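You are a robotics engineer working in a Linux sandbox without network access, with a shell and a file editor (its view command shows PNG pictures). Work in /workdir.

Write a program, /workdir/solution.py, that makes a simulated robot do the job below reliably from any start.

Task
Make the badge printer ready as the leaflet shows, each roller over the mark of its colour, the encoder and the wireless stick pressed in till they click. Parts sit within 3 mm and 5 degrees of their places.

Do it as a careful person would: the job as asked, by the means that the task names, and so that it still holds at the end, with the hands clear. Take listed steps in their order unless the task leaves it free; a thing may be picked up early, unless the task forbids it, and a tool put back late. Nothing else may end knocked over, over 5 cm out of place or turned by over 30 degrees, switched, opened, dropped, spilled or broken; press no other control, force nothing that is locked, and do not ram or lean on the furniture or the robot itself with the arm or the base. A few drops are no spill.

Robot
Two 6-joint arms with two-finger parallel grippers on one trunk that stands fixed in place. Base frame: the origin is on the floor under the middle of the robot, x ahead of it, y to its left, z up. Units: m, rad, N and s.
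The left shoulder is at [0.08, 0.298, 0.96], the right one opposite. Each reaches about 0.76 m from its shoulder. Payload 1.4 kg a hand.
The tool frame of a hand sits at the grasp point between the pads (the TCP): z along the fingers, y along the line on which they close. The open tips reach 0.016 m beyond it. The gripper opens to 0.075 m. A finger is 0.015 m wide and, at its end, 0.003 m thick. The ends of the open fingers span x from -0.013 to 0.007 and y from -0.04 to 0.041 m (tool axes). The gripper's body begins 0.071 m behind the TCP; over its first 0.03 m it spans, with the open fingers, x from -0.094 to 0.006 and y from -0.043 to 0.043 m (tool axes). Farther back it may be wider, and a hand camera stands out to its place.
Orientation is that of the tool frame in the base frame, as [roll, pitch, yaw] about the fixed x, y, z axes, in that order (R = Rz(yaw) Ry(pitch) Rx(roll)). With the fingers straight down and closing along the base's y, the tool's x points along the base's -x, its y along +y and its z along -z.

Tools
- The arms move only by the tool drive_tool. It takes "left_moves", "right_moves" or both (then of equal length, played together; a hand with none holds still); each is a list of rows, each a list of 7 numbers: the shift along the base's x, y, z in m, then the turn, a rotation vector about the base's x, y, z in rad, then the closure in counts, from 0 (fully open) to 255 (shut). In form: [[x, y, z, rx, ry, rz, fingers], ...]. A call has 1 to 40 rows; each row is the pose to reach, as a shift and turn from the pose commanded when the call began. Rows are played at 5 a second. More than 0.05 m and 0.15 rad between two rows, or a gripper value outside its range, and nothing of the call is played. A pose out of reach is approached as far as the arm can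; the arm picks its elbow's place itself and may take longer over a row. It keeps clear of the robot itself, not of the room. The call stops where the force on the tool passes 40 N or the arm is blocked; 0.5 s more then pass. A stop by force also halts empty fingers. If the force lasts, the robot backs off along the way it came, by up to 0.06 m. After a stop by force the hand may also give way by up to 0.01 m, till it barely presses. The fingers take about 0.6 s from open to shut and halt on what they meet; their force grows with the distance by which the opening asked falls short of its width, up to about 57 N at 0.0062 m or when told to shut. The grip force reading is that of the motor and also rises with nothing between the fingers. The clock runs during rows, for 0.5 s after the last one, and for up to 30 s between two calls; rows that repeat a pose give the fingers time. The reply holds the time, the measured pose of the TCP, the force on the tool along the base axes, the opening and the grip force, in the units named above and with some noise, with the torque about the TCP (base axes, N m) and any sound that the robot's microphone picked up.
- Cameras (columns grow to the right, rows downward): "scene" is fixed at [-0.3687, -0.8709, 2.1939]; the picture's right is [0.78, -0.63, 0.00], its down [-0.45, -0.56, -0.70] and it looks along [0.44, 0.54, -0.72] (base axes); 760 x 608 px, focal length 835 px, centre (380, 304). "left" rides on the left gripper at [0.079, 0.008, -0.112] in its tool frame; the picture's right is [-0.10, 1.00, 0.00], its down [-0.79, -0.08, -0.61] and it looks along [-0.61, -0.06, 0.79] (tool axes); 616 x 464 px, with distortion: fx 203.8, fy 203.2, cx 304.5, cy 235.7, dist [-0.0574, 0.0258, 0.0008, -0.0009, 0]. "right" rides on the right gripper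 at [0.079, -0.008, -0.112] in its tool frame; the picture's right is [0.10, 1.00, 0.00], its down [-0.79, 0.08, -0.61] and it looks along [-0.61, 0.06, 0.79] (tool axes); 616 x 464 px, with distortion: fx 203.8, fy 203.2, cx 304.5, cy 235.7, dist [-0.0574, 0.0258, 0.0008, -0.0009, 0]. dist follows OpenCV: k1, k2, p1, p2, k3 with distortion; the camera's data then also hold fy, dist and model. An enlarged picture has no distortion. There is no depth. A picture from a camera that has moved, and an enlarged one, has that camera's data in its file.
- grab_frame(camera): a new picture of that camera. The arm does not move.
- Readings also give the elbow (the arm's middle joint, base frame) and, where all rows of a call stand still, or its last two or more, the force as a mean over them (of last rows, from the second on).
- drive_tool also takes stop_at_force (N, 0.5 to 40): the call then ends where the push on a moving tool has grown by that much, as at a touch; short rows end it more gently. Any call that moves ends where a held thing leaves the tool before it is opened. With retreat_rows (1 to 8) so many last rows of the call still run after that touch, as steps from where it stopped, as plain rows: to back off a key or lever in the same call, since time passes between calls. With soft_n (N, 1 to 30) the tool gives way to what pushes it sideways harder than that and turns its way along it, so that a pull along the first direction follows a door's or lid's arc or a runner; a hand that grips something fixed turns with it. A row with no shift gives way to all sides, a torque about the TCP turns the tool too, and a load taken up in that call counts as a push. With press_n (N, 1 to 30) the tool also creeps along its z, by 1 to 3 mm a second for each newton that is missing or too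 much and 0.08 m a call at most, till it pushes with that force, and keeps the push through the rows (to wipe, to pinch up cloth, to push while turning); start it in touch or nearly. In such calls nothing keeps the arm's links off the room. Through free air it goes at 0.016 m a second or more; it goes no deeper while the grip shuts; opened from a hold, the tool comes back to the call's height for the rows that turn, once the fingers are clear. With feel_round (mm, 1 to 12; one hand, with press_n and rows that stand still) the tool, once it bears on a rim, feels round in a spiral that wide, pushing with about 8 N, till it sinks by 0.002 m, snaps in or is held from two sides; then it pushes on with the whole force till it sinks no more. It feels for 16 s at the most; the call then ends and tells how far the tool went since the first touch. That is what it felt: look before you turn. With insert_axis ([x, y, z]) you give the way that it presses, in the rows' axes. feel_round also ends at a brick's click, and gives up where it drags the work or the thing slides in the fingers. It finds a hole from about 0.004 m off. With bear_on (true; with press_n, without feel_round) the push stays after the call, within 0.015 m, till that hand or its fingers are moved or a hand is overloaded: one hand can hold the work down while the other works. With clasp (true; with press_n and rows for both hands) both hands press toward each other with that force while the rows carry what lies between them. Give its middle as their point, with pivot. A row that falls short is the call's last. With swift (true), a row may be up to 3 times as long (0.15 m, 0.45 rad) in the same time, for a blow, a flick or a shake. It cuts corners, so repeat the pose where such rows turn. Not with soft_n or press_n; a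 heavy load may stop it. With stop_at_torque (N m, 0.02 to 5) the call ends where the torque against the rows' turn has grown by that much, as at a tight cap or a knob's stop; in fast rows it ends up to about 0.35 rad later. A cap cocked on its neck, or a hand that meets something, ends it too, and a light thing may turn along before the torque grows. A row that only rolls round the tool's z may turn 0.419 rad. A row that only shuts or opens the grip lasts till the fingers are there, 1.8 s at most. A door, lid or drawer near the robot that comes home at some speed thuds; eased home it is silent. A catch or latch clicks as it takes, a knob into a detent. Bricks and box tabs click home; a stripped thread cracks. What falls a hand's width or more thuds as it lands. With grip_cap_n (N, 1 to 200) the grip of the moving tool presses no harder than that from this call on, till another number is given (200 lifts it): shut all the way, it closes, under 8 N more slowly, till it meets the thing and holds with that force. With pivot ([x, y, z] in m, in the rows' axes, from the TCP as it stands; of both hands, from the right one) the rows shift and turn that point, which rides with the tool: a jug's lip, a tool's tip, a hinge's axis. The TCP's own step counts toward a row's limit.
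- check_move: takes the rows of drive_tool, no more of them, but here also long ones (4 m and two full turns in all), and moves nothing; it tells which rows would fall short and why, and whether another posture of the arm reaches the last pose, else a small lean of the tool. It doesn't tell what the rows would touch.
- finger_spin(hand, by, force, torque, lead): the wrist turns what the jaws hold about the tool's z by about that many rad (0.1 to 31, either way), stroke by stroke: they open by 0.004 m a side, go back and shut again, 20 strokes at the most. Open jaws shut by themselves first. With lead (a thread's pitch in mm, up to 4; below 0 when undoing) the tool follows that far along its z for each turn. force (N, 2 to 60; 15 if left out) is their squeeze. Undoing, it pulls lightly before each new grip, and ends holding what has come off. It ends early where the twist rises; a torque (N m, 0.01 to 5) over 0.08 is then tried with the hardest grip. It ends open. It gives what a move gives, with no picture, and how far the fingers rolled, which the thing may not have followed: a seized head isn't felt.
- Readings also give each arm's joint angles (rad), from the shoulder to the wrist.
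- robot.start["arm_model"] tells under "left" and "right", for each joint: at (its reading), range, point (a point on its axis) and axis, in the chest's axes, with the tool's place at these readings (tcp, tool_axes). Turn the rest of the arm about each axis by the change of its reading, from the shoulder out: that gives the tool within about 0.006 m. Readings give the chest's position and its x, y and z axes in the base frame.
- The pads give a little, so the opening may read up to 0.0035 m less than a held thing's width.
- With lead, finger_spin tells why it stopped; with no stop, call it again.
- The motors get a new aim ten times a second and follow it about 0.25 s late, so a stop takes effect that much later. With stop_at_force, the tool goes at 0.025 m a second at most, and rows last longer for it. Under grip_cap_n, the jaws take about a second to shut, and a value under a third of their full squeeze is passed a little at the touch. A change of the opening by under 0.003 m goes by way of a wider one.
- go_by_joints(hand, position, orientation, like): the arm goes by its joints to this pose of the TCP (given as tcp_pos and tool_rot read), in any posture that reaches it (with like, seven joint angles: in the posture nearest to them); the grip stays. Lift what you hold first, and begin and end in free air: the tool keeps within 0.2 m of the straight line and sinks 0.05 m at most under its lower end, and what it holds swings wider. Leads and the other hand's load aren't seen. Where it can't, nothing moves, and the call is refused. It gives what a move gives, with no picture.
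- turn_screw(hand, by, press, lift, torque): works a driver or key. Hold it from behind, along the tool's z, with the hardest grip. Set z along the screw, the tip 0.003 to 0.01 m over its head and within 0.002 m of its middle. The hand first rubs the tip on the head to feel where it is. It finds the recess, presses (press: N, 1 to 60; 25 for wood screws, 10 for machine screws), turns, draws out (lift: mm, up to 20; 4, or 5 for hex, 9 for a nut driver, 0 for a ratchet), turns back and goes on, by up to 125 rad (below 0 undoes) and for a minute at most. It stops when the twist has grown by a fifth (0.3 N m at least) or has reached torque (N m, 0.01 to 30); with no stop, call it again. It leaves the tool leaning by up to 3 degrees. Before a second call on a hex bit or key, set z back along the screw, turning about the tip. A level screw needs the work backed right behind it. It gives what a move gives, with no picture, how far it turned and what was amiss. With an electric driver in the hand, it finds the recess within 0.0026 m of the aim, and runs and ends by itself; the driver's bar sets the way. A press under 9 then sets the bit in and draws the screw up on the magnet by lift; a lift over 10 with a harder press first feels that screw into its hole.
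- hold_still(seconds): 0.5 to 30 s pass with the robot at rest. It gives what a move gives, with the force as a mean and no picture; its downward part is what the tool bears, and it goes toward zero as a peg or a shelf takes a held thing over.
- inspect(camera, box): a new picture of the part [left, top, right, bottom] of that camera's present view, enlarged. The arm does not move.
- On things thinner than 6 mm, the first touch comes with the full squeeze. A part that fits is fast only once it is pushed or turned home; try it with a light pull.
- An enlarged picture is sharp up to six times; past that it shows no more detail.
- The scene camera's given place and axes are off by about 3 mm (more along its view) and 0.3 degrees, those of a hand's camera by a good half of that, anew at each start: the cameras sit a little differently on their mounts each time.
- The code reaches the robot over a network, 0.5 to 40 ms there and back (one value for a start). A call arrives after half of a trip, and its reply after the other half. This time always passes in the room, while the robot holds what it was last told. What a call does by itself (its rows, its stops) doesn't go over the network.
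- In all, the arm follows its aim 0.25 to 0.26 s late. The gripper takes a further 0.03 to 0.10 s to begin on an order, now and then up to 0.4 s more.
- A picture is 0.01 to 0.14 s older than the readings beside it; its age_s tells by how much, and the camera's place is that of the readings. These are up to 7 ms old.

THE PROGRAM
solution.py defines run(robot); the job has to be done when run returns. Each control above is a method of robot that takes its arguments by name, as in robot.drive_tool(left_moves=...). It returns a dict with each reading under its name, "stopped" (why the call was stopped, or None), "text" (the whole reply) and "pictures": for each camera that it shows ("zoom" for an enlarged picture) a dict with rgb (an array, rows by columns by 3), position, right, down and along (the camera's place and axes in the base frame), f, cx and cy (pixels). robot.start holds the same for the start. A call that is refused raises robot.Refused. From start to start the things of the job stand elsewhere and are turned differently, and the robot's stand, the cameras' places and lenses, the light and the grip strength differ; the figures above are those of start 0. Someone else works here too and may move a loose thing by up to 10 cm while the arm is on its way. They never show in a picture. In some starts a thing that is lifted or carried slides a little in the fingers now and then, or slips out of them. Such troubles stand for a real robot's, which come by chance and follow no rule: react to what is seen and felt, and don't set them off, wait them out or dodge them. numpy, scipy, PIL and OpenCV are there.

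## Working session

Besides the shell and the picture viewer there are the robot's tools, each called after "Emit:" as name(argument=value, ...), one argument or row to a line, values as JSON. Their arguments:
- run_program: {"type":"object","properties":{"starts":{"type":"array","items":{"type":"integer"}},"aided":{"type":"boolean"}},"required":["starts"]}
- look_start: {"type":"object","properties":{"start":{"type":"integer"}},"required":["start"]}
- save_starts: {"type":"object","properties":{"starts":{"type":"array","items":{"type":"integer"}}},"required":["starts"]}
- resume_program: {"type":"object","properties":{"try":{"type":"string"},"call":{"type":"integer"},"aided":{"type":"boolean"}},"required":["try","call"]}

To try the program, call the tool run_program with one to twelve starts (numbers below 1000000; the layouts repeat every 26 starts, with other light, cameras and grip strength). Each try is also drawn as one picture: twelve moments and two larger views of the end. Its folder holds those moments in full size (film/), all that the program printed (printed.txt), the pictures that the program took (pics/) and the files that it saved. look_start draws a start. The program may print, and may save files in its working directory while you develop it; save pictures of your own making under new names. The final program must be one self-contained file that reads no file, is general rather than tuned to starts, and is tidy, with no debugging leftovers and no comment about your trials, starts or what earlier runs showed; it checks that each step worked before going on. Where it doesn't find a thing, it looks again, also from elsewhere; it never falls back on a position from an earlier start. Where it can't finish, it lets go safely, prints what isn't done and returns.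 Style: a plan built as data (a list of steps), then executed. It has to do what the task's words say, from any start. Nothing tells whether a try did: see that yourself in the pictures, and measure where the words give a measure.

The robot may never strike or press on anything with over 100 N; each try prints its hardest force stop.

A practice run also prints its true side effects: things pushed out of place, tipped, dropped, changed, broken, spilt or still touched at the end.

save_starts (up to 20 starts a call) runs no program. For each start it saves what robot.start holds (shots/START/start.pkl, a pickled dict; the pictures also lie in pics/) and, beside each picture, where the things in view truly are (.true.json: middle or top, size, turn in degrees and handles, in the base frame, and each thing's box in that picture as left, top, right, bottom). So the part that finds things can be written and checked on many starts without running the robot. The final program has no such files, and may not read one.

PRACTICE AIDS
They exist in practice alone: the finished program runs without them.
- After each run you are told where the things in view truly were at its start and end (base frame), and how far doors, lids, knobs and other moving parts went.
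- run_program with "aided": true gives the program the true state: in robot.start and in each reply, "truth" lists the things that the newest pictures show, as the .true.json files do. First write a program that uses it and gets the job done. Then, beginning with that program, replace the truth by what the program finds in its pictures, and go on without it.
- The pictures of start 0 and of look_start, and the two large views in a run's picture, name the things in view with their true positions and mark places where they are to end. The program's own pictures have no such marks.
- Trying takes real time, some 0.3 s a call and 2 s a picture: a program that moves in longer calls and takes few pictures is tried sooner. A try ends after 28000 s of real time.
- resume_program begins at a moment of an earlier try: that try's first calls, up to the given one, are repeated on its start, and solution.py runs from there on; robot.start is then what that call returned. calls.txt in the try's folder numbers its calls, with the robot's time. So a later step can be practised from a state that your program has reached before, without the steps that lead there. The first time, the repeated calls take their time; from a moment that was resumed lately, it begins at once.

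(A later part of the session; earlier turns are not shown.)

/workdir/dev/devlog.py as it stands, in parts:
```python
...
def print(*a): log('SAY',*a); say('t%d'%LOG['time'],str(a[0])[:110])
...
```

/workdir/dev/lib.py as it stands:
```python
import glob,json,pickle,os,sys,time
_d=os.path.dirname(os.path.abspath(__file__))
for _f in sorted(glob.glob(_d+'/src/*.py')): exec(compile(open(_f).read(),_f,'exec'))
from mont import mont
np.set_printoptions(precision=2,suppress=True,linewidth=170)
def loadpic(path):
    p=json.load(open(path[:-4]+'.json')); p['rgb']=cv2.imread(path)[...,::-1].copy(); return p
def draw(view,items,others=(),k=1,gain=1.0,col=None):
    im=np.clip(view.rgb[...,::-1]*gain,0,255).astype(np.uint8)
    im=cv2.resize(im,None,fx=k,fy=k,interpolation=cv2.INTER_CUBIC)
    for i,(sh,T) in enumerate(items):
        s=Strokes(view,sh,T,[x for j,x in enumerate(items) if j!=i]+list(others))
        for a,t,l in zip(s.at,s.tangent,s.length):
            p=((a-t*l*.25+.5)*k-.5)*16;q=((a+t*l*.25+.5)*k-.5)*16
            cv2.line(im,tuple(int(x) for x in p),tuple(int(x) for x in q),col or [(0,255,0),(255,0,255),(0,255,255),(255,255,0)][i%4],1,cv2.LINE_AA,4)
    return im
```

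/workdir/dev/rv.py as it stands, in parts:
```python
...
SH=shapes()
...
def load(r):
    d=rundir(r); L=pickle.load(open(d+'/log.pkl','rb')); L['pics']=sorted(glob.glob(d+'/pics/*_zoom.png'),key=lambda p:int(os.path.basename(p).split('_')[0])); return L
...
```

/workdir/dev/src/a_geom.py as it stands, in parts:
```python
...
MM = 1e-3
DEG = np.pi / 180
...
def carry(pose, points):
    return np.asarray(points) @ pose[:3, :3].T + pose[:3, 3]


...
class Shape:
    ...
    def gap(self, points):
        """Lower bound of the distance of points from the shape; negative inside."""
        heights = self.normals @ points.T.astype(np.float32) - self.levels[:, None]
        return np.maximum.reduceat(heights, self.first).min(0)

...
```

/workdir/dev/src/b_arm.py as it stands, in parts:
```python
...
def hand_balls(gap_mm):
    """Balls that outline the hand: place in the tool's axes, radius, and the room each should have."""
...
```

View /workdir/dev/ov.png

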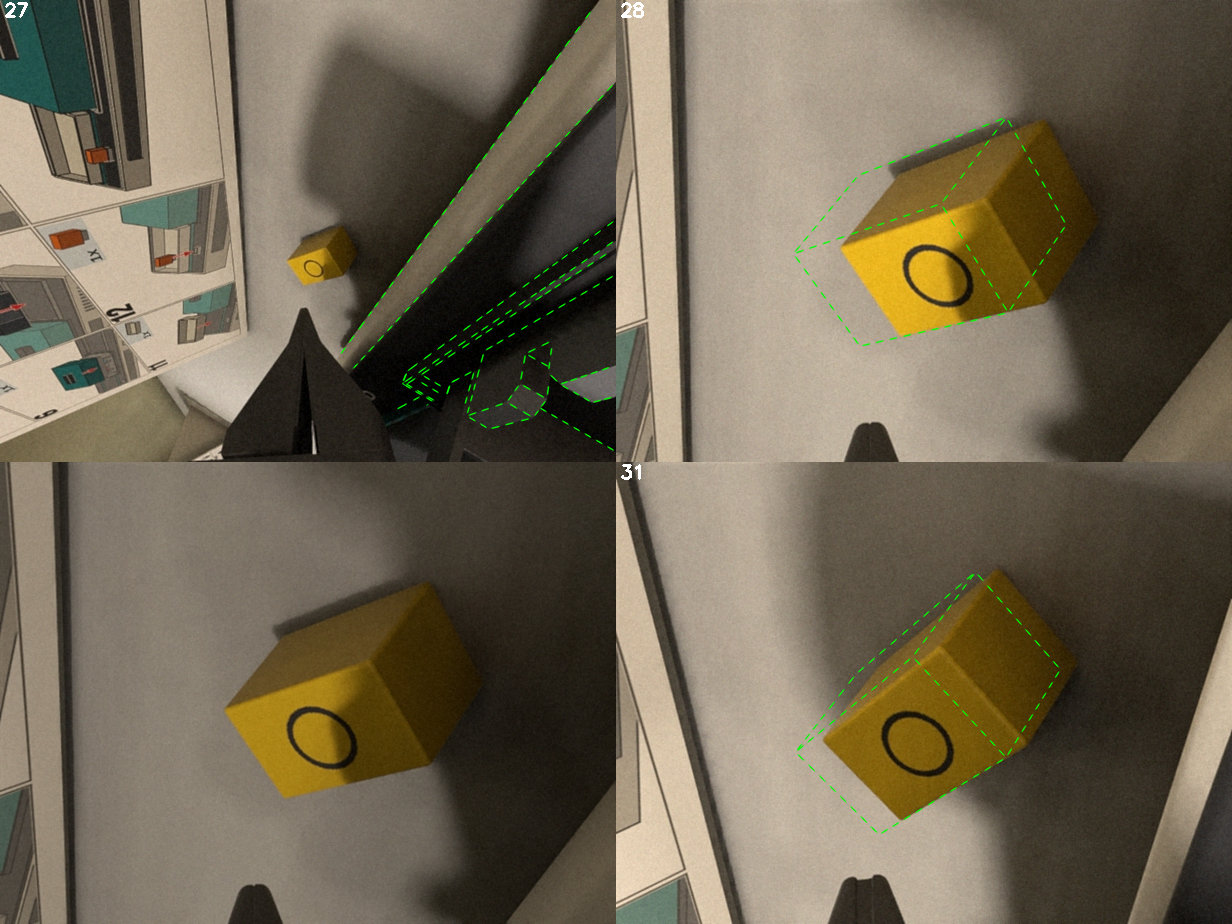

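```bash
cd /workdir/dev; cat > t80.py <<'E'
from rv import *
L=load(sys.argv[1]); 
pr=SH['printer']
seen=set()
for f in L['fits']:
    if f['name']=='encoder' and f['n']<int(sys.argv[2]) and f['n'] not in seen:
        seen.add(f['n'])
        o=dict((n,T) for n,T in f['others']); P=o['printer']; T=o['body']
        B=hand_balls(0); pts=carry(T,B[:,:3]); g=pr.gap(carry(inv(P),pts))-B[:,3]
        k=g.argmin(); print(f['n'],'tip',(carry(inv(P),carry(T,(0,0,.016)))/MM).round(0),'tilt %.0f'%(np.arccos(-T[2,2])/DEG),'min gap %.1f'%(g[k]/MM),'ball',B[k,:4]/MM,'at',(carry(inv(P),pts[k])/MM).round(0))
E
python t80.py 039_start193 42; cd ../runs/039_start193; awk '/SHOVE encoder/{n++} n>=1 && n<=4' log.txt | grep -a -v "WIDE" | cut -c1-150 | head -90
```

```text
13 tip [ 18.  91. 237.] tilt 27 min gap 135.6 ball [ 6.  -2.9 16.   0. ] at [ 15.  97. 236.]
15 tip [  19. -401.  246.] tilt 29 min gap 193.3 ball [-27.11   6.88  -8.     0.  ] at [   1. -375.  264.]
16 tip [  19. -401.  246.] tilt 29 min gap 193.3 ball [-27.11   6.88  -8.     0.  ] at [   1. -375.  264.]
18 tip [ 99. 100.  62.] tilt 35 min gap 7.1 ball [  8.  43. -62.   0.] at [ 37.  49. 101.]
19 tip [97. 96. 67.] tilt 35 min gap 11.5 ball [  8.  43. -62.   0.] at [ 35.  45. 107.]
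20 tip [98. 97. 55.] tilt 35 min gap 0.9 ball [-18.  43. -62.   0.] at [ 25.  69. 101.]
21 tip [97. 96. 92.] tilt 28 min gap 29.0 ball [-17.39  15.03 -28.     0.  ] at [ 62.  98. 127.]
23 tip [ 95. 107.  49.] tilt 35 min gap 2.4 ball [  8.  43. -62.   0.] at [35. 54. 89.]
24 tip [ 96. 107.  54.] tilt 35 min gap 4.1 ball [  8.  43. -62.   0.] at [37. 54. 94.]
25 tip [ 98. 105.  54.] tilt 35 min gap 3.5 ball [  8.  43. -62.   0.] at [36. 53. 93.]
26 tip [106.  92. 126.] tilt 30 min gap 49.0 ball [-27.11   6.88  -8.     0.  ] at [ 82. 111. 147.]
28 tip [ 95. 101.  50.] tilt 35 min gap 1.7 ball [-18.  43. -62.   0.] at [23. 70. 97.]
29 tip [ 98. 100.  58.] tilt 35 min gap 4.8 ball [-18.  43. -62.   0.] at [ 26.  69. 105.]
31 tip [ 99. 111.  43.] tilt 33 min gap 6.6 ball [  8.  43. -62.   0.] at [29. 75. 86.]
32 tip [101. 110.  48.] tilt 33 min gap 5.3 ball [  8.  43. -62.   0.] at [31. 74. 91.]
33 tip [112. 108.  29.] tilt 36 min gap -0.2 ball [  8.  43. -88.   0.] at [26. 66. 89.]
34 tip [120. 173.  85.] tilt 36 min gap 39.9 ball [  6.49   7.52 -11.     0.  ] at [102. 158. 102.]
36 tip [121. 152.  43.] tilt 41 min gap 8.7 ball [  86.   -9. -121.   16.] at [-23. 205.  94.]
37 tip [130. 162.  45.] tilt 44 min gap 13.0 ball [  86.   -9. -121.   16.] at [-17. 213.  88.]
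38 tip [ 79. 230.  59.] tilt 38 min gap 26.8 ball [-21.61  -5.89  -2.     0.  ] at [ 79. 215.  83.]
40 tip [126. 175.  60.] tilt 39 min gap 24.4 ball [  8. -43. -62.   0.] at [ 45. 193.  93.]
41 tip [125. 177.  63.] tilt 39 min gap 25.2 ball [  6.11 -15.03 -28.     0.  ] at [ 87. 190.  87.]
SHOVE encoder left top from [694.3 310.3 49.7] to [706.8 379.1 48.9] at [0.0 2.5 20.0] tilt36 [  -1.   70.   34.   53.  -27. -107.] c26 18s
  r p28 dq[-69.6 -38.8 59.2 -0.4 -5.3 72.8] miss[0.0 -0.1 0.0 0.1 0.1 -0.0] mm[-0.3 0.2 0.2] gap0.0 t99 c28 
  l p28 dq[1.6 27.3 -11.5 -14.7 -24.2 -194.2] miss[-0.1 -0.2 1.0 -0.1 0.2 -0.2] mm[-2.9 -1.2 -3.5] gap0.0 t108 c30 
    pic17 printer q0.50 n105 d[1.8 1.4 -1.0 0.2 0.1 0.2] sd[2.1 2.5 1.9 0.3 0.4 0.3]
    pic17 printer q0.46 n97 d[1.8 1.5 -1.1 0.3 0.1 0.2] sd[4.3 4.5 4.2 0.7 0.7 0.7]
    pic18 encoder q0.38 n28 d[-0.5 -1.4 -0.2 -0.1 0.1 0.2] sd[1.1 1.1 0.6 0.2 0.3 2.7]
    pic18 encoder q0.55 n40 d[5.0 0.5 -5.5 -0.5 0.1 0.3] sd[3.7 3.7 3.6 0.6 0.7 2.7]
    pic19 encoder q0.59 n11 d[0.0 0.0 -0.0 0.0 -0.0 -0.0] sd[0.5 0.3 0.5 0.3 0.3 0.3]
  l p8 dq[0.6 3.3 1.2 -5.2 -0.4 0.0] miss[-0.4 -2.1 -0.8 3.5 0.4 0.1] mm[-3.3 -6.0 19.6] gap0.0 t111 c34 
    pic20 encoder q0.53 n41 d[0.3 0.8 -0.8 -0.1 0.1 0.1] sd[1.1 1.0 0.8 0.3 0.3 0.3]
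    pic20 encoder q0.54 n42 d[0.5 0.9 -1.0 -0.2 0.1 0.1] sd[3.7 3.7 3.6 0.7 0.7 0.7]
  l p5 dq[0.6 2.3 0.0 -2.4 0.0 0.0] miss[-0.5 -2.2 -0.3 2.6 0.4 0.1] mm[-1.9 -6.8 19.2] gap0.0 t114 c36 
  l p5 dq[0.6 2.2 0.0 -2.4 0.0 0.0] miss[-0.5 -1.8 -0.9 2.8 0.9 0.6] mm[-1.4 -7.9 18.2] gap0.0 t117 c37 
  l p5 dq[0.0 2.2 0.0 -2.1 -2.3 -0.9] miss[-0.1 -1.9 -0.8 3.0 1.9 0.8] mm[-2.1 -6.4 17.9] gap0.0 t119 c38 
  l p5 dq[0.0 2.2 0.0 -2.2 -2.1 -0.9] miss[-0.0 -1.6 -1.4 3.5 1.9 0.8] mm[-2.5 -5.7 17.5] gap0.0 t122 c39 
  l p8 dq[0.3 0.7 4.7 -7.0 -0.9 -0.6] miss[-0.3 -2.5 -0.8 3.9 1.0 0.6] mm[-3.1 -6.6 23.4] gap0.0 t125 c40 
  l p5 dq[0.0 2.8 0.0 -2.8 -2.0 -1.0] miss[-0.1 -2.5 -0.6 3.2 1.5 0.9] mm[-2.0 -5.4 22.9] gap0.0 t127 c41 
  l p5 dq[0.6 0.0 5.9 -7.6 0.0 0.0] miss[-0.4 -2.1 -1.3 3.3 0.6 0.1] mm[0.4 -6.6 23.5] gap0.0 t131 c42 
  l p5 dq[0.0 2.8 0.0 -2.5 -1.8 -0.7] miss[-0.1 -2.5 -0.7 3.2 1.4 0.4] mm[-1.0 -5.3 23.5] gap0.0 t134 c43 
  l p5 dq[0.0 2.8 0.0 -2.5 -1.7 -0.6] miss[-0.1 -2.6 -0.5 3.1 1.1 0.3] mm[-1.1 -4.4 23.8] gap0.0 t136 c44 
  l p4 dq[0.4 3.8 -1.6 -1.5 -0.2 -0.2] miss[-0.3 -2.9 -0.2 3.6 0.4 0.0] mm[-3.1 -4.4 25.2] gap0.0 t139 c45 
  l p4 dq[7.4 8.1 -9.8 -1.5 2.9 6.9] miss[-4.8 -2.1 -1.9 9.0 9.8 -1.1] mm[-13.1 -82.7 15.4] gap0.0 t145 c46 
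  l p8 dq[0.0 -0.2 -0.4 0.5 0.0 0.0] miss[0.5 -0.4 0.0 -0.5 -0.2 -0.1] mm[3.0 5.8 5.4] gap0.0 t147 c47 
  l p28 dq[0.0 -4.5 -3.9 6.7 -0.0 -0.0] miss[0.2 0.1 2.7 -1.0 -0.1 0.1] mm[-6.2 2.3 -16.4] gap0.0 t150 c48 
    pic21 encoder q0.47 n15 d[-0.1 -0.0 -0.5 0.0 0.1 -0.0] sd[6.3 7.1 1.4 0.3 0.3 5.0]
    pic21 encoder q0.49 n16 d[0.7 0.4 -1.7 0.2 0.0 0.1] sd[7.3 8.0 3.8 0.7 0.7 5.1]
SHOVED [699.1 313.8 49.6]
SHOVE encoder left top from [699.1 313.8 49.6] to [711.9 382.6 48.4] at [-6.0 0.0 20.0] tilt36 [  -1.   71.   33.   54.  -27. -107.] c49 21s
  l p28 dq[-3.3 -0.9 8.8 -9.3 -12.7 -5.4] miss[0.3 1.5 0.4 0.9 -0.9 -1.3] mm[-8.5 6.0 -19.4] gap0.0 t174 c50 
    pic22 printer q0.44 n83 d[-0.1 -0.6 1.6 0.1 0.1 0.2] sd[1.4 2.0 1.4 0.3 0.3 0.3]
    pic22 printer q0.44 n82 d[-0.1 -0.4 1.5 0.3 0.1 0.2] sd[4.0 4.2 4.0 0.7 0.7 0.7]
    pic23 encoder q0.18 n14 d[-0.1 -0.1 -0.1 -0.0 0.0 0.3] sd[1.7 1.5 0.6 0.2 0.2 0.9]
    pic23 encoder q0.51 n41 d[-0.5 1.8 -5.1 -0.3 0.1 0.6] sd[4.0 3.8 3.6 0.6 0.6 1.1]
    pic24 encoder q0.61 n12 d[0.0 0.1 -0.1 0.0 -0.0 -0.0] sd[0.4 0.3 0.4 0.3 0.3 0.2]
  l p8 dq[-0.4 0.5 4.3 -7.4 0.6 0.4] miss[0.3 -1.8 -1.2 4.1 -0.2 1.4] mm[-5.0 3.9 18.4] gap0.0 t178 c54 
    pic25 encoder q0.54 n43 d[-1.1 0.2 -1.6 0.0 0.0 -0.0] sd[1.1 1.0 0.8 0.3 0.3 0.3]
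    pic25 encoder q0.56 n45 d[-0.7 0.3 -2.0 -0.1 -0.1 0.0] sd[3.7 3.7 3.6 0.7 0.7 0.7]
  l p5 dq[-0.4 2.3 0.0 -2.6 0.0 -1.0] miss[0.2 -2.0 -0.8 3.5 0.0 1.0] mm[-4.0 2.2 18.6] gap0.0 t180 c56 
  l p5 dq[0.0 2.2 0.0 -2.7 0.7 -0.9] miss[0.3 -1.8 -0.8 3.2 -0.0 0.9] mm[-3.5 3.4 17.7] gap0.0 t183 c57 
  l p5 dq[-0.4 2.2 0.0 -2.5 0.0 -0.9] miss[0.2 -1.5 -1.4 3.8 -0.0 0.8] mm[-3.8 2.1 17.3] gap0.0 t185 c58 
  l p5 dq[0.0 2.1 0.0 -2.5 0.7 -0.8] miss[0.1 -1.4 -1.3 3.5 -0.0 0.6] mm[-3.8 1.4 15.9] gap0.0 t188 c59 
  l p8 dq[-0.5 0.2 5.9 -8.4 -1.1 -1.1] miss[0.3 -2.1 -1.9 5.4 -0.1 0.1] mm[-5.1 3.8 23.2] gap0.0 t191 c60 
  l p5 dq[0.0 0.0 6.0 -8.3 1.1 0.2] miss[0.1 -2.2 -1.2 3.4 -0.5 1.0] mm[-1.1 2.3 23.3] gap0.0 t195 c61 
  l p5 dq[-0.3 2.8 0.0 -2.9 0.0 -0.7] miss[0.3 -2.4 -0.9 3.6 0.0 0.6] mm[-2.3 2.7 23.4] gap0.0 t198 c62 
  l p5 dq[-0.3 2.8 0.0 -2.8 0.0 -0.7] miss[0.2 -2.5 -0.7 3.4 -0.0 0.8] mm[-2.7 2.1 23.0] gap0.0 t200 c63 
  l p5 dq[0.0 2.7 0.0 -2.8 0.7 -0.6] miss[0.2 -2.4 -0.5 3.2 -0.0 0.6] mm[-2.5 1.9 22.1] gap0.0 t203 c64 
  l p4 dq[-0.6 3.6 -1.1 -2.2 -1.2 -1.2] miss[0.3 -2.2 -2.0 5.5 0.3 1.0] mm[-5.3 1.7 23.9] gap0.0 t206 c65 
  l p4 dq[6.8 7.1 -7.6 -3.7 2.9 5.9] miss[-4.0 -2.6 -0.9 8.8 9.1 0.4] mm[-16.1 -72.9 14.8] gap0.0 t212 c66 
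  l p8 dq[0.0 -0.2 -0.4 0.5 0.0 0.0] miss[0.1 -1.4 0.4 -0.4 0.1 -0.0] mm[4.1 0.4 13.9] gap0.0 t214 c67 
  l p28 dq[0.0 -3.2 -6.6 8.3 0.0 -0.0] miss[-0.2 -1.0 0.4 -0.6 0.1 -0.0] mm[2.3 -2.1 9.4] gap0.0 t216 c68 
    pic26 encoder q0.43 n14 d[-0.1 0.0 -0.4 0.0 0.1 0.0] sd[6.0 6.3 1.4 0.3 0.3 5.0]
    pic26 encoder q0.46 n15 d[0.5 0.3 -1.5 0.2 0.2 0.2] sd[7.1 7.3 3.8 0.7 0.7 5.1]
SHOVED [700.1 312.4 49.2]
SHOVE encoder left top from [700.1 312.4 49.2] to [713.4 381.1 48.0] at [-6.0 0.0 20.0] tilt36 [  -2.   70.   33.   54.  -28. -107.] c69 18s
  l p28 dq[-3.1 0.7 12.1 -11.0 -12.4 -6.8] miss[-0.2 1.5 0.1 0.6 -0.6 -1.3] mm[-6.0 0.6 -17.3] gap0.0 t238 c70 
    pic27 printer q0.46 n86 d[3.2 -0.9 2.5 0.0 -0.2 0.0] sd[1.3 1.9 1.3 0.3 0.3 0.3]
    pic27 printer q0.46 n86 d[3.2 -0.9 2.6 0.1 -0.1 -0.0] sd[3.9 4.2 4.0 0.7 0.7 0.7]
    pic28 encoder q0.13 n10 d[-1.2 -0.5 -0.9 0.1 0.2 0.1] sd[1.8 1.6 0.6 0.2 0.2 0.9]
    pic28 encoder q0.52 n40 d[-1.4 4.4 -8.9 -0.0 0.4 0.8] sd[4.0 3.9 3.6 0.6 0.6 1.1]
    pic29 encoder q0.61 n12 d[0.0 0.1 -0.1 0.0 -0.0 -0.0] sd[0.5 0.3 0.4 0.3 0.3 0.3]
   !! ['stopped in row 4 (left hand): the force on the tool passed its limit at 40 N (the readings are from after the stop); the commanded pose is now
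SAY encoder: stopped in row 4 (left hand): the force on the tool passed its limit at 40 N (the readings are from after the stop); the commanded pose i
SHOVE encoder left top from [699.3 312.8 49.6] to [711.9 381.6 48.8] at [0.0 2.5 20.0] tilt34 [  2.  69.  37.  47. -18. -91.] c74 17s
  l p8 dq[0.0 -1.6 -4.7 6.4 0.0 0.0] miss[0.0 -0.9 0.3 -0.3 0.1 -0.0] mm[1.8 -0.0 8.4] gap0.0 t259 c75 
  l p28 dq[3.6 -1.0 8.4 -12.8 10.0 17.2] miss[0.2 2.3 -0.2 -0.5 -0.7 -1.0] mm[-2.9 4.1 -21.7] gap0.0 t265 c78 
    pic30 printer q0.44 n127 d[2.1 -0.2 2.6 -0.2 -0.4 -0.2] sd[1.5 2.2 1.3 0.3 0.3 0.4]
    pic30 printer q0.43 n120 d[1.6 0.2 4.4 0.3 0.2 0.0] sd[4.0 4.3 4.0 0.7 0.7 0.7]
    pic31 encoder q0.12 n9 d[-0.4 0.5 0.1 0.0 -0.0 -0.1] sd[1.3 1.2 0.5 0.2 0.2 0.4]
    pic31 encoder q0.46 n35 d[0.2 2.8 -5.6 0.5 -0.0 -0.1] sd[3.8 3.8 3.5 0.6 0.6 0.7]
    pic32 encoder q0.38 n8 d[0.0 0.1 -0.0 0.0 -0.0 0.0] sd[0.4 0.3 0.4 0.3 0.3 0.2]
    pic32 encoder q0.42 n8 d[0.9 0.4 -1.0 0.1 -0.1 0.0] sd[3.6 3.6 3.5 0.7 0.7 0.6]
  l p8 dq[-0.2 0.4 3.0 -5.2 0.5 1.3] miss[0.1 1.2 -0.2 -2.9 0.1 -0.2] mm[7.8 1.0 -4.8] gap0.0 t268 c82 
    pic33 encoder q0.21 n16 d[2.1 0.8 1.7 -0.1 -0.2 -0.0] sd[1.1 1.0 0.9 0.3 0.3 0.3]
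    pic33 encoder q0.42 n32 d[2.8 -3.1 1.2 -0.2 -0.4 0.2] sd[3.7 3.7 3.6 0.7 0.7 0.7]
  l p5 dq[0.0 -1.1 0.0 2.0 0.3 0.0] miss[0.0 -1.3 1.4 -0.0 0.1 0.0] mm[-2.7 -0.1 4.7] gap0.0 t270 c84 
  l p5 dq[0.0 0.0 1.2 -2.0 0.0 0.0] miss[0.0 0.0 0.8 -0.7 0.1 -0.1] mm[-1.3 0.1 -3.8] gap0.0 t272 c85 
  l p5 dq[0.0 0.0 0.0 -0.8 0.2 0.2] miss[-0.1 -0.3 0.6 0.3 0.3 0.1] mm[-3.0 -1.6 -1.5] gap0.0 t274 c86 
  l p5 dq[0.0 0.0 0.0 -0.8 -0.4 0.0] miss[-0.0 0.1 -0.2 -0.4 -0.3 -0.0] mm[1.9 0.7 1.0] gap0.0 t275 c87 
  l p8 dq[-0.2 2.4 -5.3 5.6 -0.6 -0.2] miss[-0.0 0.5 0.3 -1.9 -0.7 -1.4] mm[4.5 2.1 -2.7] gap0.0 t278 c88 
  l p5 dq[0.0 0.0 -1.7 3.3 0.7 1.1] miss[-0.0 0.1 0.1 -0.2 0.1 0.2] mm[0.0 -0.3 -0.9] gap0.0 t280 c89 
  l p4 dq[0.0 -0.5 1.6 -1.6 -0.1 0.1] miss[-0.0 -0.2 0.2 0.0 0.1 -0.1] mm[-0.4 -0.7 0.4] gap0.0 t283 c90 
  l p4 dq[7.0 8.2 -16.1 6.4 3.5 6.3] miss[0.0 0.7 -0.5 -1.0 0.9 -0.0] mm[3.6 -2.2 -2.1] gap0.0 t289 c91 
  l p8 dq[0.0 -0.2 -0.2 0.4 0.0 0.0] miss[-0.0 -1.9 1.6 -0.6 0.1 -0.1] mm[1.6 -0.6 11.7] gap0.0 t291 c92 
  l p28 dq[0.0 -4.6 -3.7 7.1 -0.0 -0.0] miss[-0.0 1.3 -0.1 -0.3 -0.0 0.1] mm[-0.9 -0.5 -12.4] gap0.0 t294 c93 
    pic34 encoder q0.46 n15 d[0.0 0.1 -0.7 0.1 0.0 0.3] sd[5.8 6.1 1.4 0.3 0.3 5.0]
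    pic34 encoder q0.46 n15 d[0.8 0.3 -1.7 0.2 -0.0 0.5] sd[6.8 7.1 3.8 0.7 0.7 5.1]
SHOVED [719.2 374.3 47.8]
```

```bash
cd /workdir/dev; ls; wc -l src/*.py; cat mk.sh; cat ed.py
```

```text
aided.py
bundle.py
col.py
devlog.py
e1.py
e2.py
e3.py
e4.py
e5.py
ed.py
exp1.py
exp10.py
exp11.py
exp12.py
exp2.py
exp3.py
exp4.py
exp5.py
exp6.py
exp7.py
exp8.py
exp9.py
fake.py
fr.py
h_job_old.py
kin0.py
kin1.py
lay.py
layouts.json
layouts_bak.json
leaflets.json
lib.py
m1.png
m2.png
mk.sh
mkres.sh
models_p.py
models_q.py
mont.py
o1.txt
o2.txt
ov.png
ov.py
ov0.png
ov1.png
ov12.png
ov16.png
ov4.png
ov8.png
ov_012_start2.png
ov_015_start0.png
ov_015_start5.png
ov_015_start9.png
p1.py
p2.py
p3.py
p4.py
rv.py
rv2.py
sh11.png
sh15.png
sh19.png
sh7.png
sh8.png
sim.py
src
src_bak1
src_bak10
src_bak2
src_bak3
src_bak4
src_bak5
src_bak6
src_bak7
src_bak8
src_bak9
t1.py
t10.py
t11.py
t12.py
t13.py
t14.py
t15.py
t16.py
t17.py
t18.py
t19.py
t2.pkl
t2.py
t20.py
t21.py
t22.pkl
t22.py
t23.py
t24.py
t25.py
t26.py
t27.py
t28.py
t29.py
t3.pkl
t3.py
t30.py
t31.py
t32.py
t33.py
t34.py
t35.py
t36.py
t37.py
t38.py
t39.py
t4.py
t40.py
t41.py
t42.py
t43.py
t44.py
t45.py
t46.py
t47.py
t48.py
t49.py
t5.py
t50.py
t51.py
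t52.py
t53.py
t54.py
t55.py
t56.py
t57.py
t58.py
t59.py
t6.py
t60.py
t61.py
t62.py
t63.py
t64.py
t65.py
t66.py
t67.py
t68.py
t7.py
t70.py
t71.pkl
t71.py
t72.py
t73.py
t74.py
t75.py
t76.py
t77.py
t78.py
t79.py
t8.py
t80.py
t9.py
top.py
tri.py
   268 src/a_geom.py
   119 src/b_arm.py
   216 src/c_vision.py
   210 src/d_things.py
   345 src/e_motion.py
   263 src/f_plan.py
   150 src/f_shove.py
   272 src/g_find.py
   421 src/h_job.py
  2264 total
#!/bin/bash
# usage: mk.sh extra.py...
cd /workdir/dev
python - "$@" <<'P'
import sys,glob,json
s=''.join(open(f).read() for f in sorted(glob.glob('src/*.py')))
for f in sys.argv[1:]:
    if f=='aided.py':
        L={int(k):{n:[*e['centre'][:2],e['yaw']] for n,e in v.items()} for k,v in json.load(open('layouts.json')).items()}
        L[4].update({'badge printer':[.58,.13,-90],'stick stand':L[4]['wireless stick']}); L[8]['badge printer']=[.53,.18,-90]
        s+='\nLAY='+repr(L)+'\n'
    s+='\n'+open(f).read()
open('../solution.py','w').write(s); compile(s,'s','exec')
P
def sub(f,a,b):
    f='/workdir/dev/src/'+f; s=open(f).read(); assert s.count(a)==1,(f,a,s.count(a)); open(f,'w').write(s.replace(a,b))
```

```bash
cd /workdir/dev; cat src/h_job.py | head -c 29000
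```

```text
# ---------------------------------------------------------------- doing the job

def grip_doubt(along, across, pitch, other):
    """The doubt about a part between the pads, in the tool's axes."""
    return np.diag(np.r_[np.array([along, across, along]) * MM, np.array([other, pitch, other]) * DEG] ** 2)


JUST_GRIPPED, FIRM, SLID = grip_doubt(1.5, 0.8, 2, 1.2), grip_doubt(0.3, 0.2, 0.5, 0.3), grip_doubt(4, 0.8, 7, 1.2)
ASKEW = grip_doubt(7, 1.5, 12, 5)
HOVER, NUDGE, ENTRIES, TURNS = 0.006, 5.0, 12, 20
SPOTS = np.array(list(product(np.linspace(-4, 4, 21) * MM, repeat=2)))
IN_PLACE = limits(2.8, 2.8, 2.5, 3.5, 3.5)


def caught(misses, catch):
    """The chance that guides catch a part that seems to miss them by some shifts."""
    return 1 / (1 + np.sum((misses / catch) ** 4, -1))


def overlap(part, tool):
    """How far a tool has to rise for its fingertips to be well above a part."""
    return carry(part.pose, part.shape.corners)[:, 2].max() + 0.008 - carry(tool, fingers(0).corners)[:, 2].min()


def edge_on(hold):
    """Whether the pads meet a part's top and bottom, so that only the bare table is a plain enough ground to see it against."""
    return abs(hold[1, 2]) > 0.9


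def half_turns(seat, pose):
    return HALF_TURN if np.trace((inv(seat) @ pose)[:2, :2]) < 0 else np.eye(4)


class Job(Bench):
    """Takes the parts to their seats, and makes up for what goes wrong on the way."""

    # -- looking

    def fit_held(self, arm, view, hold, doubt, method):
        to_part, view.pose = adjoint(inv(hold) @ frame(PAD)), arm.tool @ arm.mount
        return method([view], arm.held.shape, arm.tool @ hold, to_part @ doubt @ to_part.T, self.scene(arm.held) + arm.body())

    def find_hold(self, arm, holds):
        """Finds out how a part has come to lie in the fingers, where that may be far from each of some ways."""
        view = arm.picture_of(np.concatenate([carry(arm.tool @ hold, arm.held.block.corners) for hold in holds]), 30)
        fit = max((self.fit_held(arm, view, hold, ASKEW, align_widely) for hold in holds), key=lambda fit: fit.merit)
        if fit.merit > 0.27:
            arm.hold = inv(arm.tool) @ fit.pose
            arm.correct(0)

    def observe_held(self, arm, view):
        """Measures how a part lies in the fingers; it counts as slid only if that fits clearly better."""
        fits = [self.fit_held(arm, view, arm.hold, doubt, align) for doubt in (arm.hold_doubt, SLID, ASKEW)]
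        fit = fits[np.argmax([fit.quality - odds for fit, odds in zip(fits, (0, 0.08, 0.16))])]
        if fit.quality > 0.27:
            arm.hold, arm.hold_doubt = inv(arm.tool) @ fit.pose, FIRM
            arm.correct(0)
        return fit.quality > 0.27

    def look_at_held(self, arm):
        """Makes sure that a part is still in the hand; where it is too thin to be felt, by sight."""
        seen = self.observe_held(arm, arm.picture_of(carry(arm.held.pose, arm.held.block.corners), 25))
        if arm.gap < 0.5 * arm.grip or (not seen and arm.grip < 4 * MM):
            raise Lost("it slipped out of the fingers")

    def look_at(self, arm, part):
        """Measures where a part is, at first together with its holder; gives the merit of that."""
        thing = self.holder_of(part) or part
        size = np.sqrt(np.diag(self.belief.doubt(arm, thing.pose, thing))[:3].max())
        view = arm.picture_of(np.r_[carry(part.pose, part.block.corners), carry(thing.pose, thing.block.corners)], 14 + 3000 * size)
        merit = self.observe(arm, view, thing)
        if merit and thing is not part:
            self.observe(arm, view, part, widely=False)
        if merit and part.handled and part.ring_signs is not None:
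            self.look_at_ring(arm, view, part)
        return merit

    def look_at_ring(self, arm, view, part):
        """Tells by its ring whether a part has rolled over, which its outline hardly shows."""
        poses = part.pose @ frame(part.shape.middle) @ spin(0, np.arange(4) * np.pi / 2) @ frame(-part.shape.middle)
        view.pose = arm.tool @ arm.mount
        signs = [ring_sign(view, pose, self.scene(part) + arm.body()) for pose in poses]
        part.ring_signs = 0.7 * np.minimum(part.ring_signs, 0) + signs
        rolls = np.argmax(part.ring_signs + (0.3, 0.1, 0, 0.1))
        if rolls:
            pose = shifted(poses[rolls], UP * (part.bottom(part.pose) - part.bottom(poses[rolls])))
            self.put(part, pose, level_doubt(3, 3, pose))
            self.observe(arm, view, part)
            part.fall()
            part.ring_signs = np.roll(part.ring_signs, -rolls)
            raise Trouble("it has rolled over")

    def look_for(self, arm, part, least):
        """Makes sure that a part is where it was, unless that is hidden; seen with too little merit, it is sought close by."""
        merit, thing, before = self.look_at(arm, part), self.holder_of(part) or part, part.pose
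        if merit < least and self.in_sight(arm, thing):
            view = arm.picture(WHOLE)
            wider = self.observe(arm, view, thing)
            thing.merit = wider + 0.1
            if thing.fell_at is not None or thing.pose[2, 3] < TABLE + 0.02:
                self.search([(arm, view)], thing, FAIR)
            change = offset(before, part.pose @ half_turns(before, part.pose))
            if norm(change[:3]) > 0.015 or norm(change[3:]) > 0.15:
                raise Trouble("it has been moved")
            if not merit and wider < DOUBTFUL:
                raise Lost("it is not where it was")
            part.pose = before @ nudge(change)

    def look_after(self, arm, part, poses):
        """Finds a part near one of some poses on the table."""
        view = arm.picture_of(carry_each(poses, part.block.corners).reshape(-1, 3), 40)
        others = self.scene(part) + arm.body()
        fit = max((align_widely([view], part.shape, pose, self.belief.doubt(arm, pose) + level_doubt(13, 12, pose), others)
                   for pose in poses), key=lambda fit: fit.merit)
        level = fit.pose @ inv(part.stance())
        pose = flat(*level[:2, 3], TABLE, heading(level)) @ part.stance()
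        self.put(part, pose, level_doubt(5, 5, pose))
        if self.observe(arm, view, part) < DOUBTFUL:
            raise Lost("it is not where it was left")

    def look_at_seat(self, arm, part):
        around = part.block.corners + np.sign(part.block.corners - part.block.middle) * (0.03, 0.03, 0)
        view = arm.picture_of(np.r_[carry(part.seat(), around), carry(part.pose, part.block.corners)], 6)
        if arm.held and not edge_on(arm.hold):
            self.observe_held(arm, view)
        self.observe(arm, view, self.printer)
        if part.base is not self.printer:
            self.observe(arm, view, part.base, widely=False)
        return view

    def is_seated(self, arm, part):
        """Looks at a part that has been let go at its seat; where it is hidden or seems amiss, also from higher up."""
        flip, amiss = half_turns(part.seat(), part.pose), 0
        for rise in (0.04, 0.025, 0.025):
            arm.glide(shifted(arm.tool, UP * rise))
            self.put(part, part.seat() @ flip, level_doubt(0.4, 0.4), part.base)
            view = self.look_at_seat(arm, part)
            doubt, others = self.belief.doubt(arm, part.pose, part), self.scene(part) + arm.body()
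            near, far = (align([view], part.shape, part.pose, doubt + more, others) for more in (0, spread(5, 6)))
            beside = np.any(np.abs(offset(part.seat() @ flip, far.pose)) > IN_PLACE)
            if beside and far.merit > max(near.merit + 0.07, 0.25) and not part.click:
                amiss += 1
                if amiss == 2:
                    self.put(part, far.pose, spread(1, 1), part.base)
                    return False
            elif max(near.merit, far.merit) > 0.25:
                self.observe(arm, view, part, widely=False)
                return True
        return True

    # -- handling

    def hover(self, arm, part, tool, opening):
        """Goes to well above a pose of the tool in a part's axes, with the other arm out of the way."""
        for other in self.arms:
            if other is not arm:
                other.fold(self.blocks())
        arm.opening = opening
        arm.travel(shifted(part.pose @ tool, UP * (overlap(part, part.pose @ tool) + 0.035)), self.blocks())

    def approach(self, arm, part, tool):
        """Comes down, by sight, to a pose of the tool in a part's axes."""
        clear, pads, fine = overlap(part, part.pose @ tool), frame(PAD), np.diag(1 / limits(2, 1.2, 1.5, 2, 2))
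        self.look_for(arm, part, SURE)
        arm.glide(shifted(part.pose @ tool, UP * clear))
        self.look_for(arm, part, DOUBTFUL)
        arm.settle(shifted(part.pose @ tool, UP * clear) @ pads, pads, fine / 2)
        part.handled = True
        arm.glide(part.pose @ tool)
        arm.settle(part.pose @ tool @ pads, pads, fine)

    def shove(self, part, shove, arm, tool):
        self.hover(arm, part, frame(shove.start) @ tool, 0)
        self.observe(arm, arm.picture(WHOLE), self.printer)
        self.approach(arm, part, frame(shove.start) @ tool)
        start, way = part.pose, part.pose[:3, :3] @ shove.way
        load = 0.0 if shove.depth else DRAG
        part.shoves += 1
        with suppress(Trouble):
            if load:
                arm.drag(start @ tool, -0.5 * load * UP)
            arm.drag(shifted(start @ tool, way), FRICTION * (part.weight + load) * unit(way) - load * UP)
            arm.glide(shifted(arm.tool, start[:3, :3] @ shove.start))
        arm.travel(shifted(arm.tool, UP * 0.06), self.blocks(part))
        self.look_after(arm, part, start @ shove.poses[::3])
        part.skids += not shove.depth and (part.pose - start)[:3, 3] @ way < 0.4 * way @ way

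    def pick(self, part, move):
        arm = move.arm
        self.hover(arm, part, move.met, move.gap)
        self.approach(arm, part, move.met)
        arm.set_fingers(0)
        if not move.held_width - 0.005 < arm.gap < move.met_width + 0.003:
            part.misses += 1
            raise Lost("the fingers missed it")
        arm.held, arm.grip = part, arm.gap
        arm.hold = arm.first_hold = inv(move.held)
        arm.hold_doubt = JUST_GRIPPED
        for holder in self.holders:
            holder.load.pop(part, None)
        arm.glide(shifted(arm.tool, UP * LIFT))
        if move.met_width > move.held_width:
            self.find_hold(arm, [inv(move.held), inv(move.met)])

    def line_up(self, arm, part, gate):
        """Brings a part, by sight, to where a turn of the shoulder alone takes it down through a pose."""
        across = 0.4 * part.catch
        sizes = np.r_[across, across, 3 * MM, 1.7 * DEG, 1.7 * DEG, np.clip(across / norm(part.shape.high[:2]), 0.4 * DEG, 2 * DEG)]
        for left in range(4, -1, -1):
            self.look_at_seat(arm, part)
            dip = arm.motions(arm.hold)[:, 1]
            shear = np.eye(6) - np.outer(dip / dip[2] * (1, 1, 0, 1, 1, 1), np.eye(6)[2])
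            goal, measure = gate() @ nudge(dip / dip[2] * HOVER), shear / sizes[:, None]
            if not left or norm(measure @ offset(part.pose, goal)) < 1.3:
                return dip
            arm.settle(goal, arm.hold, measure, 3)

    def lower(self, arm, part, goal, beyond):
        """Lowers a part in short steps until it is down or goes no further; tells the height that is left."""
        urge, height = np.zeros(6), part.pose[2, 3] - goal[2, 3]
        while height > 0.0015:
            way, step = goal[:2, 3] - part.pose[:2, 3], min(height + beyond, 0.009)
            short = arm.follow(arm.line(arm.tool, shifted(arm.tool, np.r_[way, -step])), 0.004, urge=urge)
            before, height = height, part.pose[2, 3] - goal[2, 3]
            if before - height < 0.0012:
                break
            urge += 0.5 * short
        return height

    def press(self, arm, force):
        arm.follow(arm.line(arm.tool, shifted(arm.tool, -UP * 0.002)), 0.008, -UP * force)

    def push_home(self, arm, part, goal, beyond):
        """Takes a part down to a pose, with a push where it catches or has to click; tells whether it got there."""
        if part.click:
            for force in (part.click, 1.4 * part.click):
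                self.press(arm, force)
                if "snap" in arm.heard or part.pose[2, 3] - goal[2, 3] > part.guide - 0.002:
                    break
            return "snap" in arm.heard
        height = self.lower(arm, part, goal, beyond)
        while height > 0.0025:
            self.press(arm, NUDGE)
            before, height = height, self.lower(arm, part, goal, beyond)
            if before - height < 0.002:
                break
        self.look_at_seat(arm, part)
        return part.pose[2, 3] - goal[2, 3] < min(0.003, part.guide / 2)

    def insert(self, arm, part, station):
        """Tries to enter a part into its guides, each time where they are then likeliest to be."""
        attitude = frame(rotation=(inv(part.seat()) @ station.pose)[:3, :3])
        drop = station.drop * (not part.click)
        top = part.guide + abs(attitude[2, 0]) * part.shape.high[0]
        level, spot, odds = top, np.zeros(2), np.exp(-norm(SPOTS, axis=1) / 0.0007)

        def goal(height):
            return part.seat() @ frame((*spot, height)) @ attitude

        arm.heard = ""
        arm.travel(goal(level + 0.025) @ inv(arm.hold), self.blocks(part))
        self.look_at_seat(arm, part)
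        for _ in range(ENTRIES):
            arm.glide(goal(level + HOVER) @ inv(arm.hold))
            dip = self.line_up(arm, part, lambda: goal(level))
            depth = part.pose[2, 3] - goal(level - 0.004)[2, 3]
            arm.follow(np.array([arm.joints, arm.joints - np.eye(6)[1] * depth / dip[2]]), 0.004)
            tried = carry(inv(part.seat()), part.pose[:3, 3])[:2]
            if self.push_home(arm, part, goal(drop), 0.002 * (drop == 0)):
                return
            height = part.pose[2, 3] - part.seat()[2, 3]
            level = top if height > part.guide - 0.008 else height
            odds *= 1 - 0.6 * caught(SPOTS - tried, part.catch)
            spot = SPOTS[np.argmax(caught(SPOTS[:, None] - SPOTS, part.catch) @ odds)]
            arm.glide(shifted(arm.tool, UP * (level + HOVER + 0.004 - height)))
        part.bad_holds.append(arm.hold)
        raise Trouble("it does not go in")

    def release(self, arm, station):
        arm.held = None
        arm.set_fingers(station.gaps[0])
        if station.under[0]:
            arm.glide(arm.tool @ frame((0, 0, -0.022)))

    def seat(self, arm, part, station):
        self.insert(arm, part, station)
        self.release(arm, station)
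        if not self.is_seated(arm, part):
            raise Trouble("it does not sit right")
        self.fitted[part] = part.place

    def set_down(self, arm, part, station):
        def resting(height):
            pose = station.tools[0] @ arm.hold
            return shifted(pose, UP * (TABLE + height - part.bottom(pose)))

        arm.travel(resting(0.025) @ inv(arm.hold), self.blocks(part))
        self.observe(arm, arm.picture(WHOLE), self.printer)
        self.look_at_held(arm)
        arm.glide(resting(0.008) @ inv(arm.hold))
        self.lower(arm, part, resting(0), 0.003)
        self.release(arm, station)
        self.put(part, station.pose, level_doubt(4, 4, station.pose))
        arm.glide(shifted(arm.tool, UP * max(overlap(part, arm.tool) + 0.005, 0.04)))
        if not self.look_at(arm, part):
            raise Lost("it did not stay where it was put")

    def deliver(self, arm, wanted, to_seat):
        """Leaves a part at its seat, if asked to and the way it is held allows that, or else near a wanted pose."""
        part = arm.held
        self.look_at_held(arm)
        station = plan_release(arm, self.things(), self.ground, wanted, to_seat)
        if station is None:
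            raise Stuck("there is no place to put it")
        (self.set_down if station.drop is None else self.seat)(arm, part, station)

    def put_aside(self, arm):
        self.deliver(arm, roomy_spot(arm, self.things(), self.ground), False)

    def expose(self, part):
        """Shoves a part that could not be taken when its turn comes, until that is easy; tells whether that is over."""
        later, bound = self.scene_for(part), min(EASY + 0.5 + part.shoves / 2, HARD) if part.shoves else HARD
        if any(can_take(part, part.pose, Grasps.of(part, arms), self.arms, later, bound) for arms in ((), self.arms)):
            return True
        for lean in DRAG_LEANS:
            choice = plan_shove(part, self.arms, self.things(), self.ground, later, lean)
            if choice:
                self.shove(part, *choice)
                return False
        return True

    def advance(self, part):
        """Does the next thing that brings a part nearer to its seat; tells whether it is there."""
        if self.expose(part):
            move = plan_move(part, self.arms, self.things(), self.ground)
            if move is None:
                part.refusals += 1
                raise (Lost if part.refusals < 3 else Stuck)("no grasp reaches it")
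            self.pick(part, move)
            self.deliver(move.arm, move.target.pose, move.target.drop is not None)
        return part in self.fitted

    def persist(self, part, action):
        """Repeats an action on a part until it is done, and puts things right in between."""
        for _ in range(TURNS):
            holding = [arm for arm in self.arms if arm.held]
            try:
                if holding:
                    self.put_aside(holding[0])
                elif part.pose is None:
                    self.survey()
                elif action(part):
                    return
            except Trouble as trouble:
                print(f"{part.name}: {trouble}")
                if isinstance(trouble, Lost):
                    self.lose(part)
        raise Stuck("too many attempts have failed")

    def lose(self, part):
        """Frees the fingers and gives up the place of a part; at first its holder's too, which may have been moved."""
        for arm in self.arms:
            arm.held = None
            if arm.opening == 0 and arm.gap > 1 * MM:
                arm.set_fingers(min(arm.gap + 0.01, FULL_GAP))
        holder = self.holder_of(part)
        if holder and part.misses > 1:
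            del holder.load[part]
        if part.handled and not self.holder_of(part):
            part.fall()
        self.forget(self.holder_of(part) or part)

    # -- the steps of the plan

    def gather(self):
        for part in self.parts.values():
            self.persist(part, self.expose)

    def fit(self, name):
        self.persist(self.parts[name], self.advance)

    def withdraw(self):
        """Lets go of what is still held, on the table, and takes both hands away."""
        for arm in self.arms:
            with suppress(Trouble, Stuck):
                if arm.held:
                    self.put_aside(arm)
            with suppress(Trouble):
                arm.fold(self.blocks())


PLAN = [
    ("find the printer and its parts", Job.survey),
    ("bring within reach what the finished printer would shut off", Job.gather),
    ("lay the red feed roller over the red mark", Job.fit, "feed roller"),
    ("lay the blue cleaning roller over the blue mark", Job.fit, "cleaning roller"),
    ("press the encoder in till it clicks", Job.fit, "encoder"),
    ("put the ribbon cassette in", Job.fit, "ribbon cassette"),
    ("put the hood on", Job.fit, "hood"),
    ("stand the hopper in its place", Job.fit, "hopper"),
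    ("put the blank cards into the hopper", Job.fit, "card stack"),
    ("lay the weight on the cards", Job.fit, "card weight"),
    ("put the lid on the hopper", Job.fit, "hopper lid"),
    ("stand the catcher in its place", Job.fit, "catcher"),
    ("press the wireless stick in till it clicks", Job.fit, "wireless stick"),
]


def run(robot):
    job = Job(robot)
    for done, (_, action, *arguments) in enumerate(PLAN):
        try:
            action(job, *arguments)
        except (Trouble, Stuck) as trouble:
            print(f"Stopped: {trouble}. Not done: " + "; ".join(words for words, *_ in PLAN[done:]))
            break
    else:
        print("The printer is ready.")
    job.withdraw()
```

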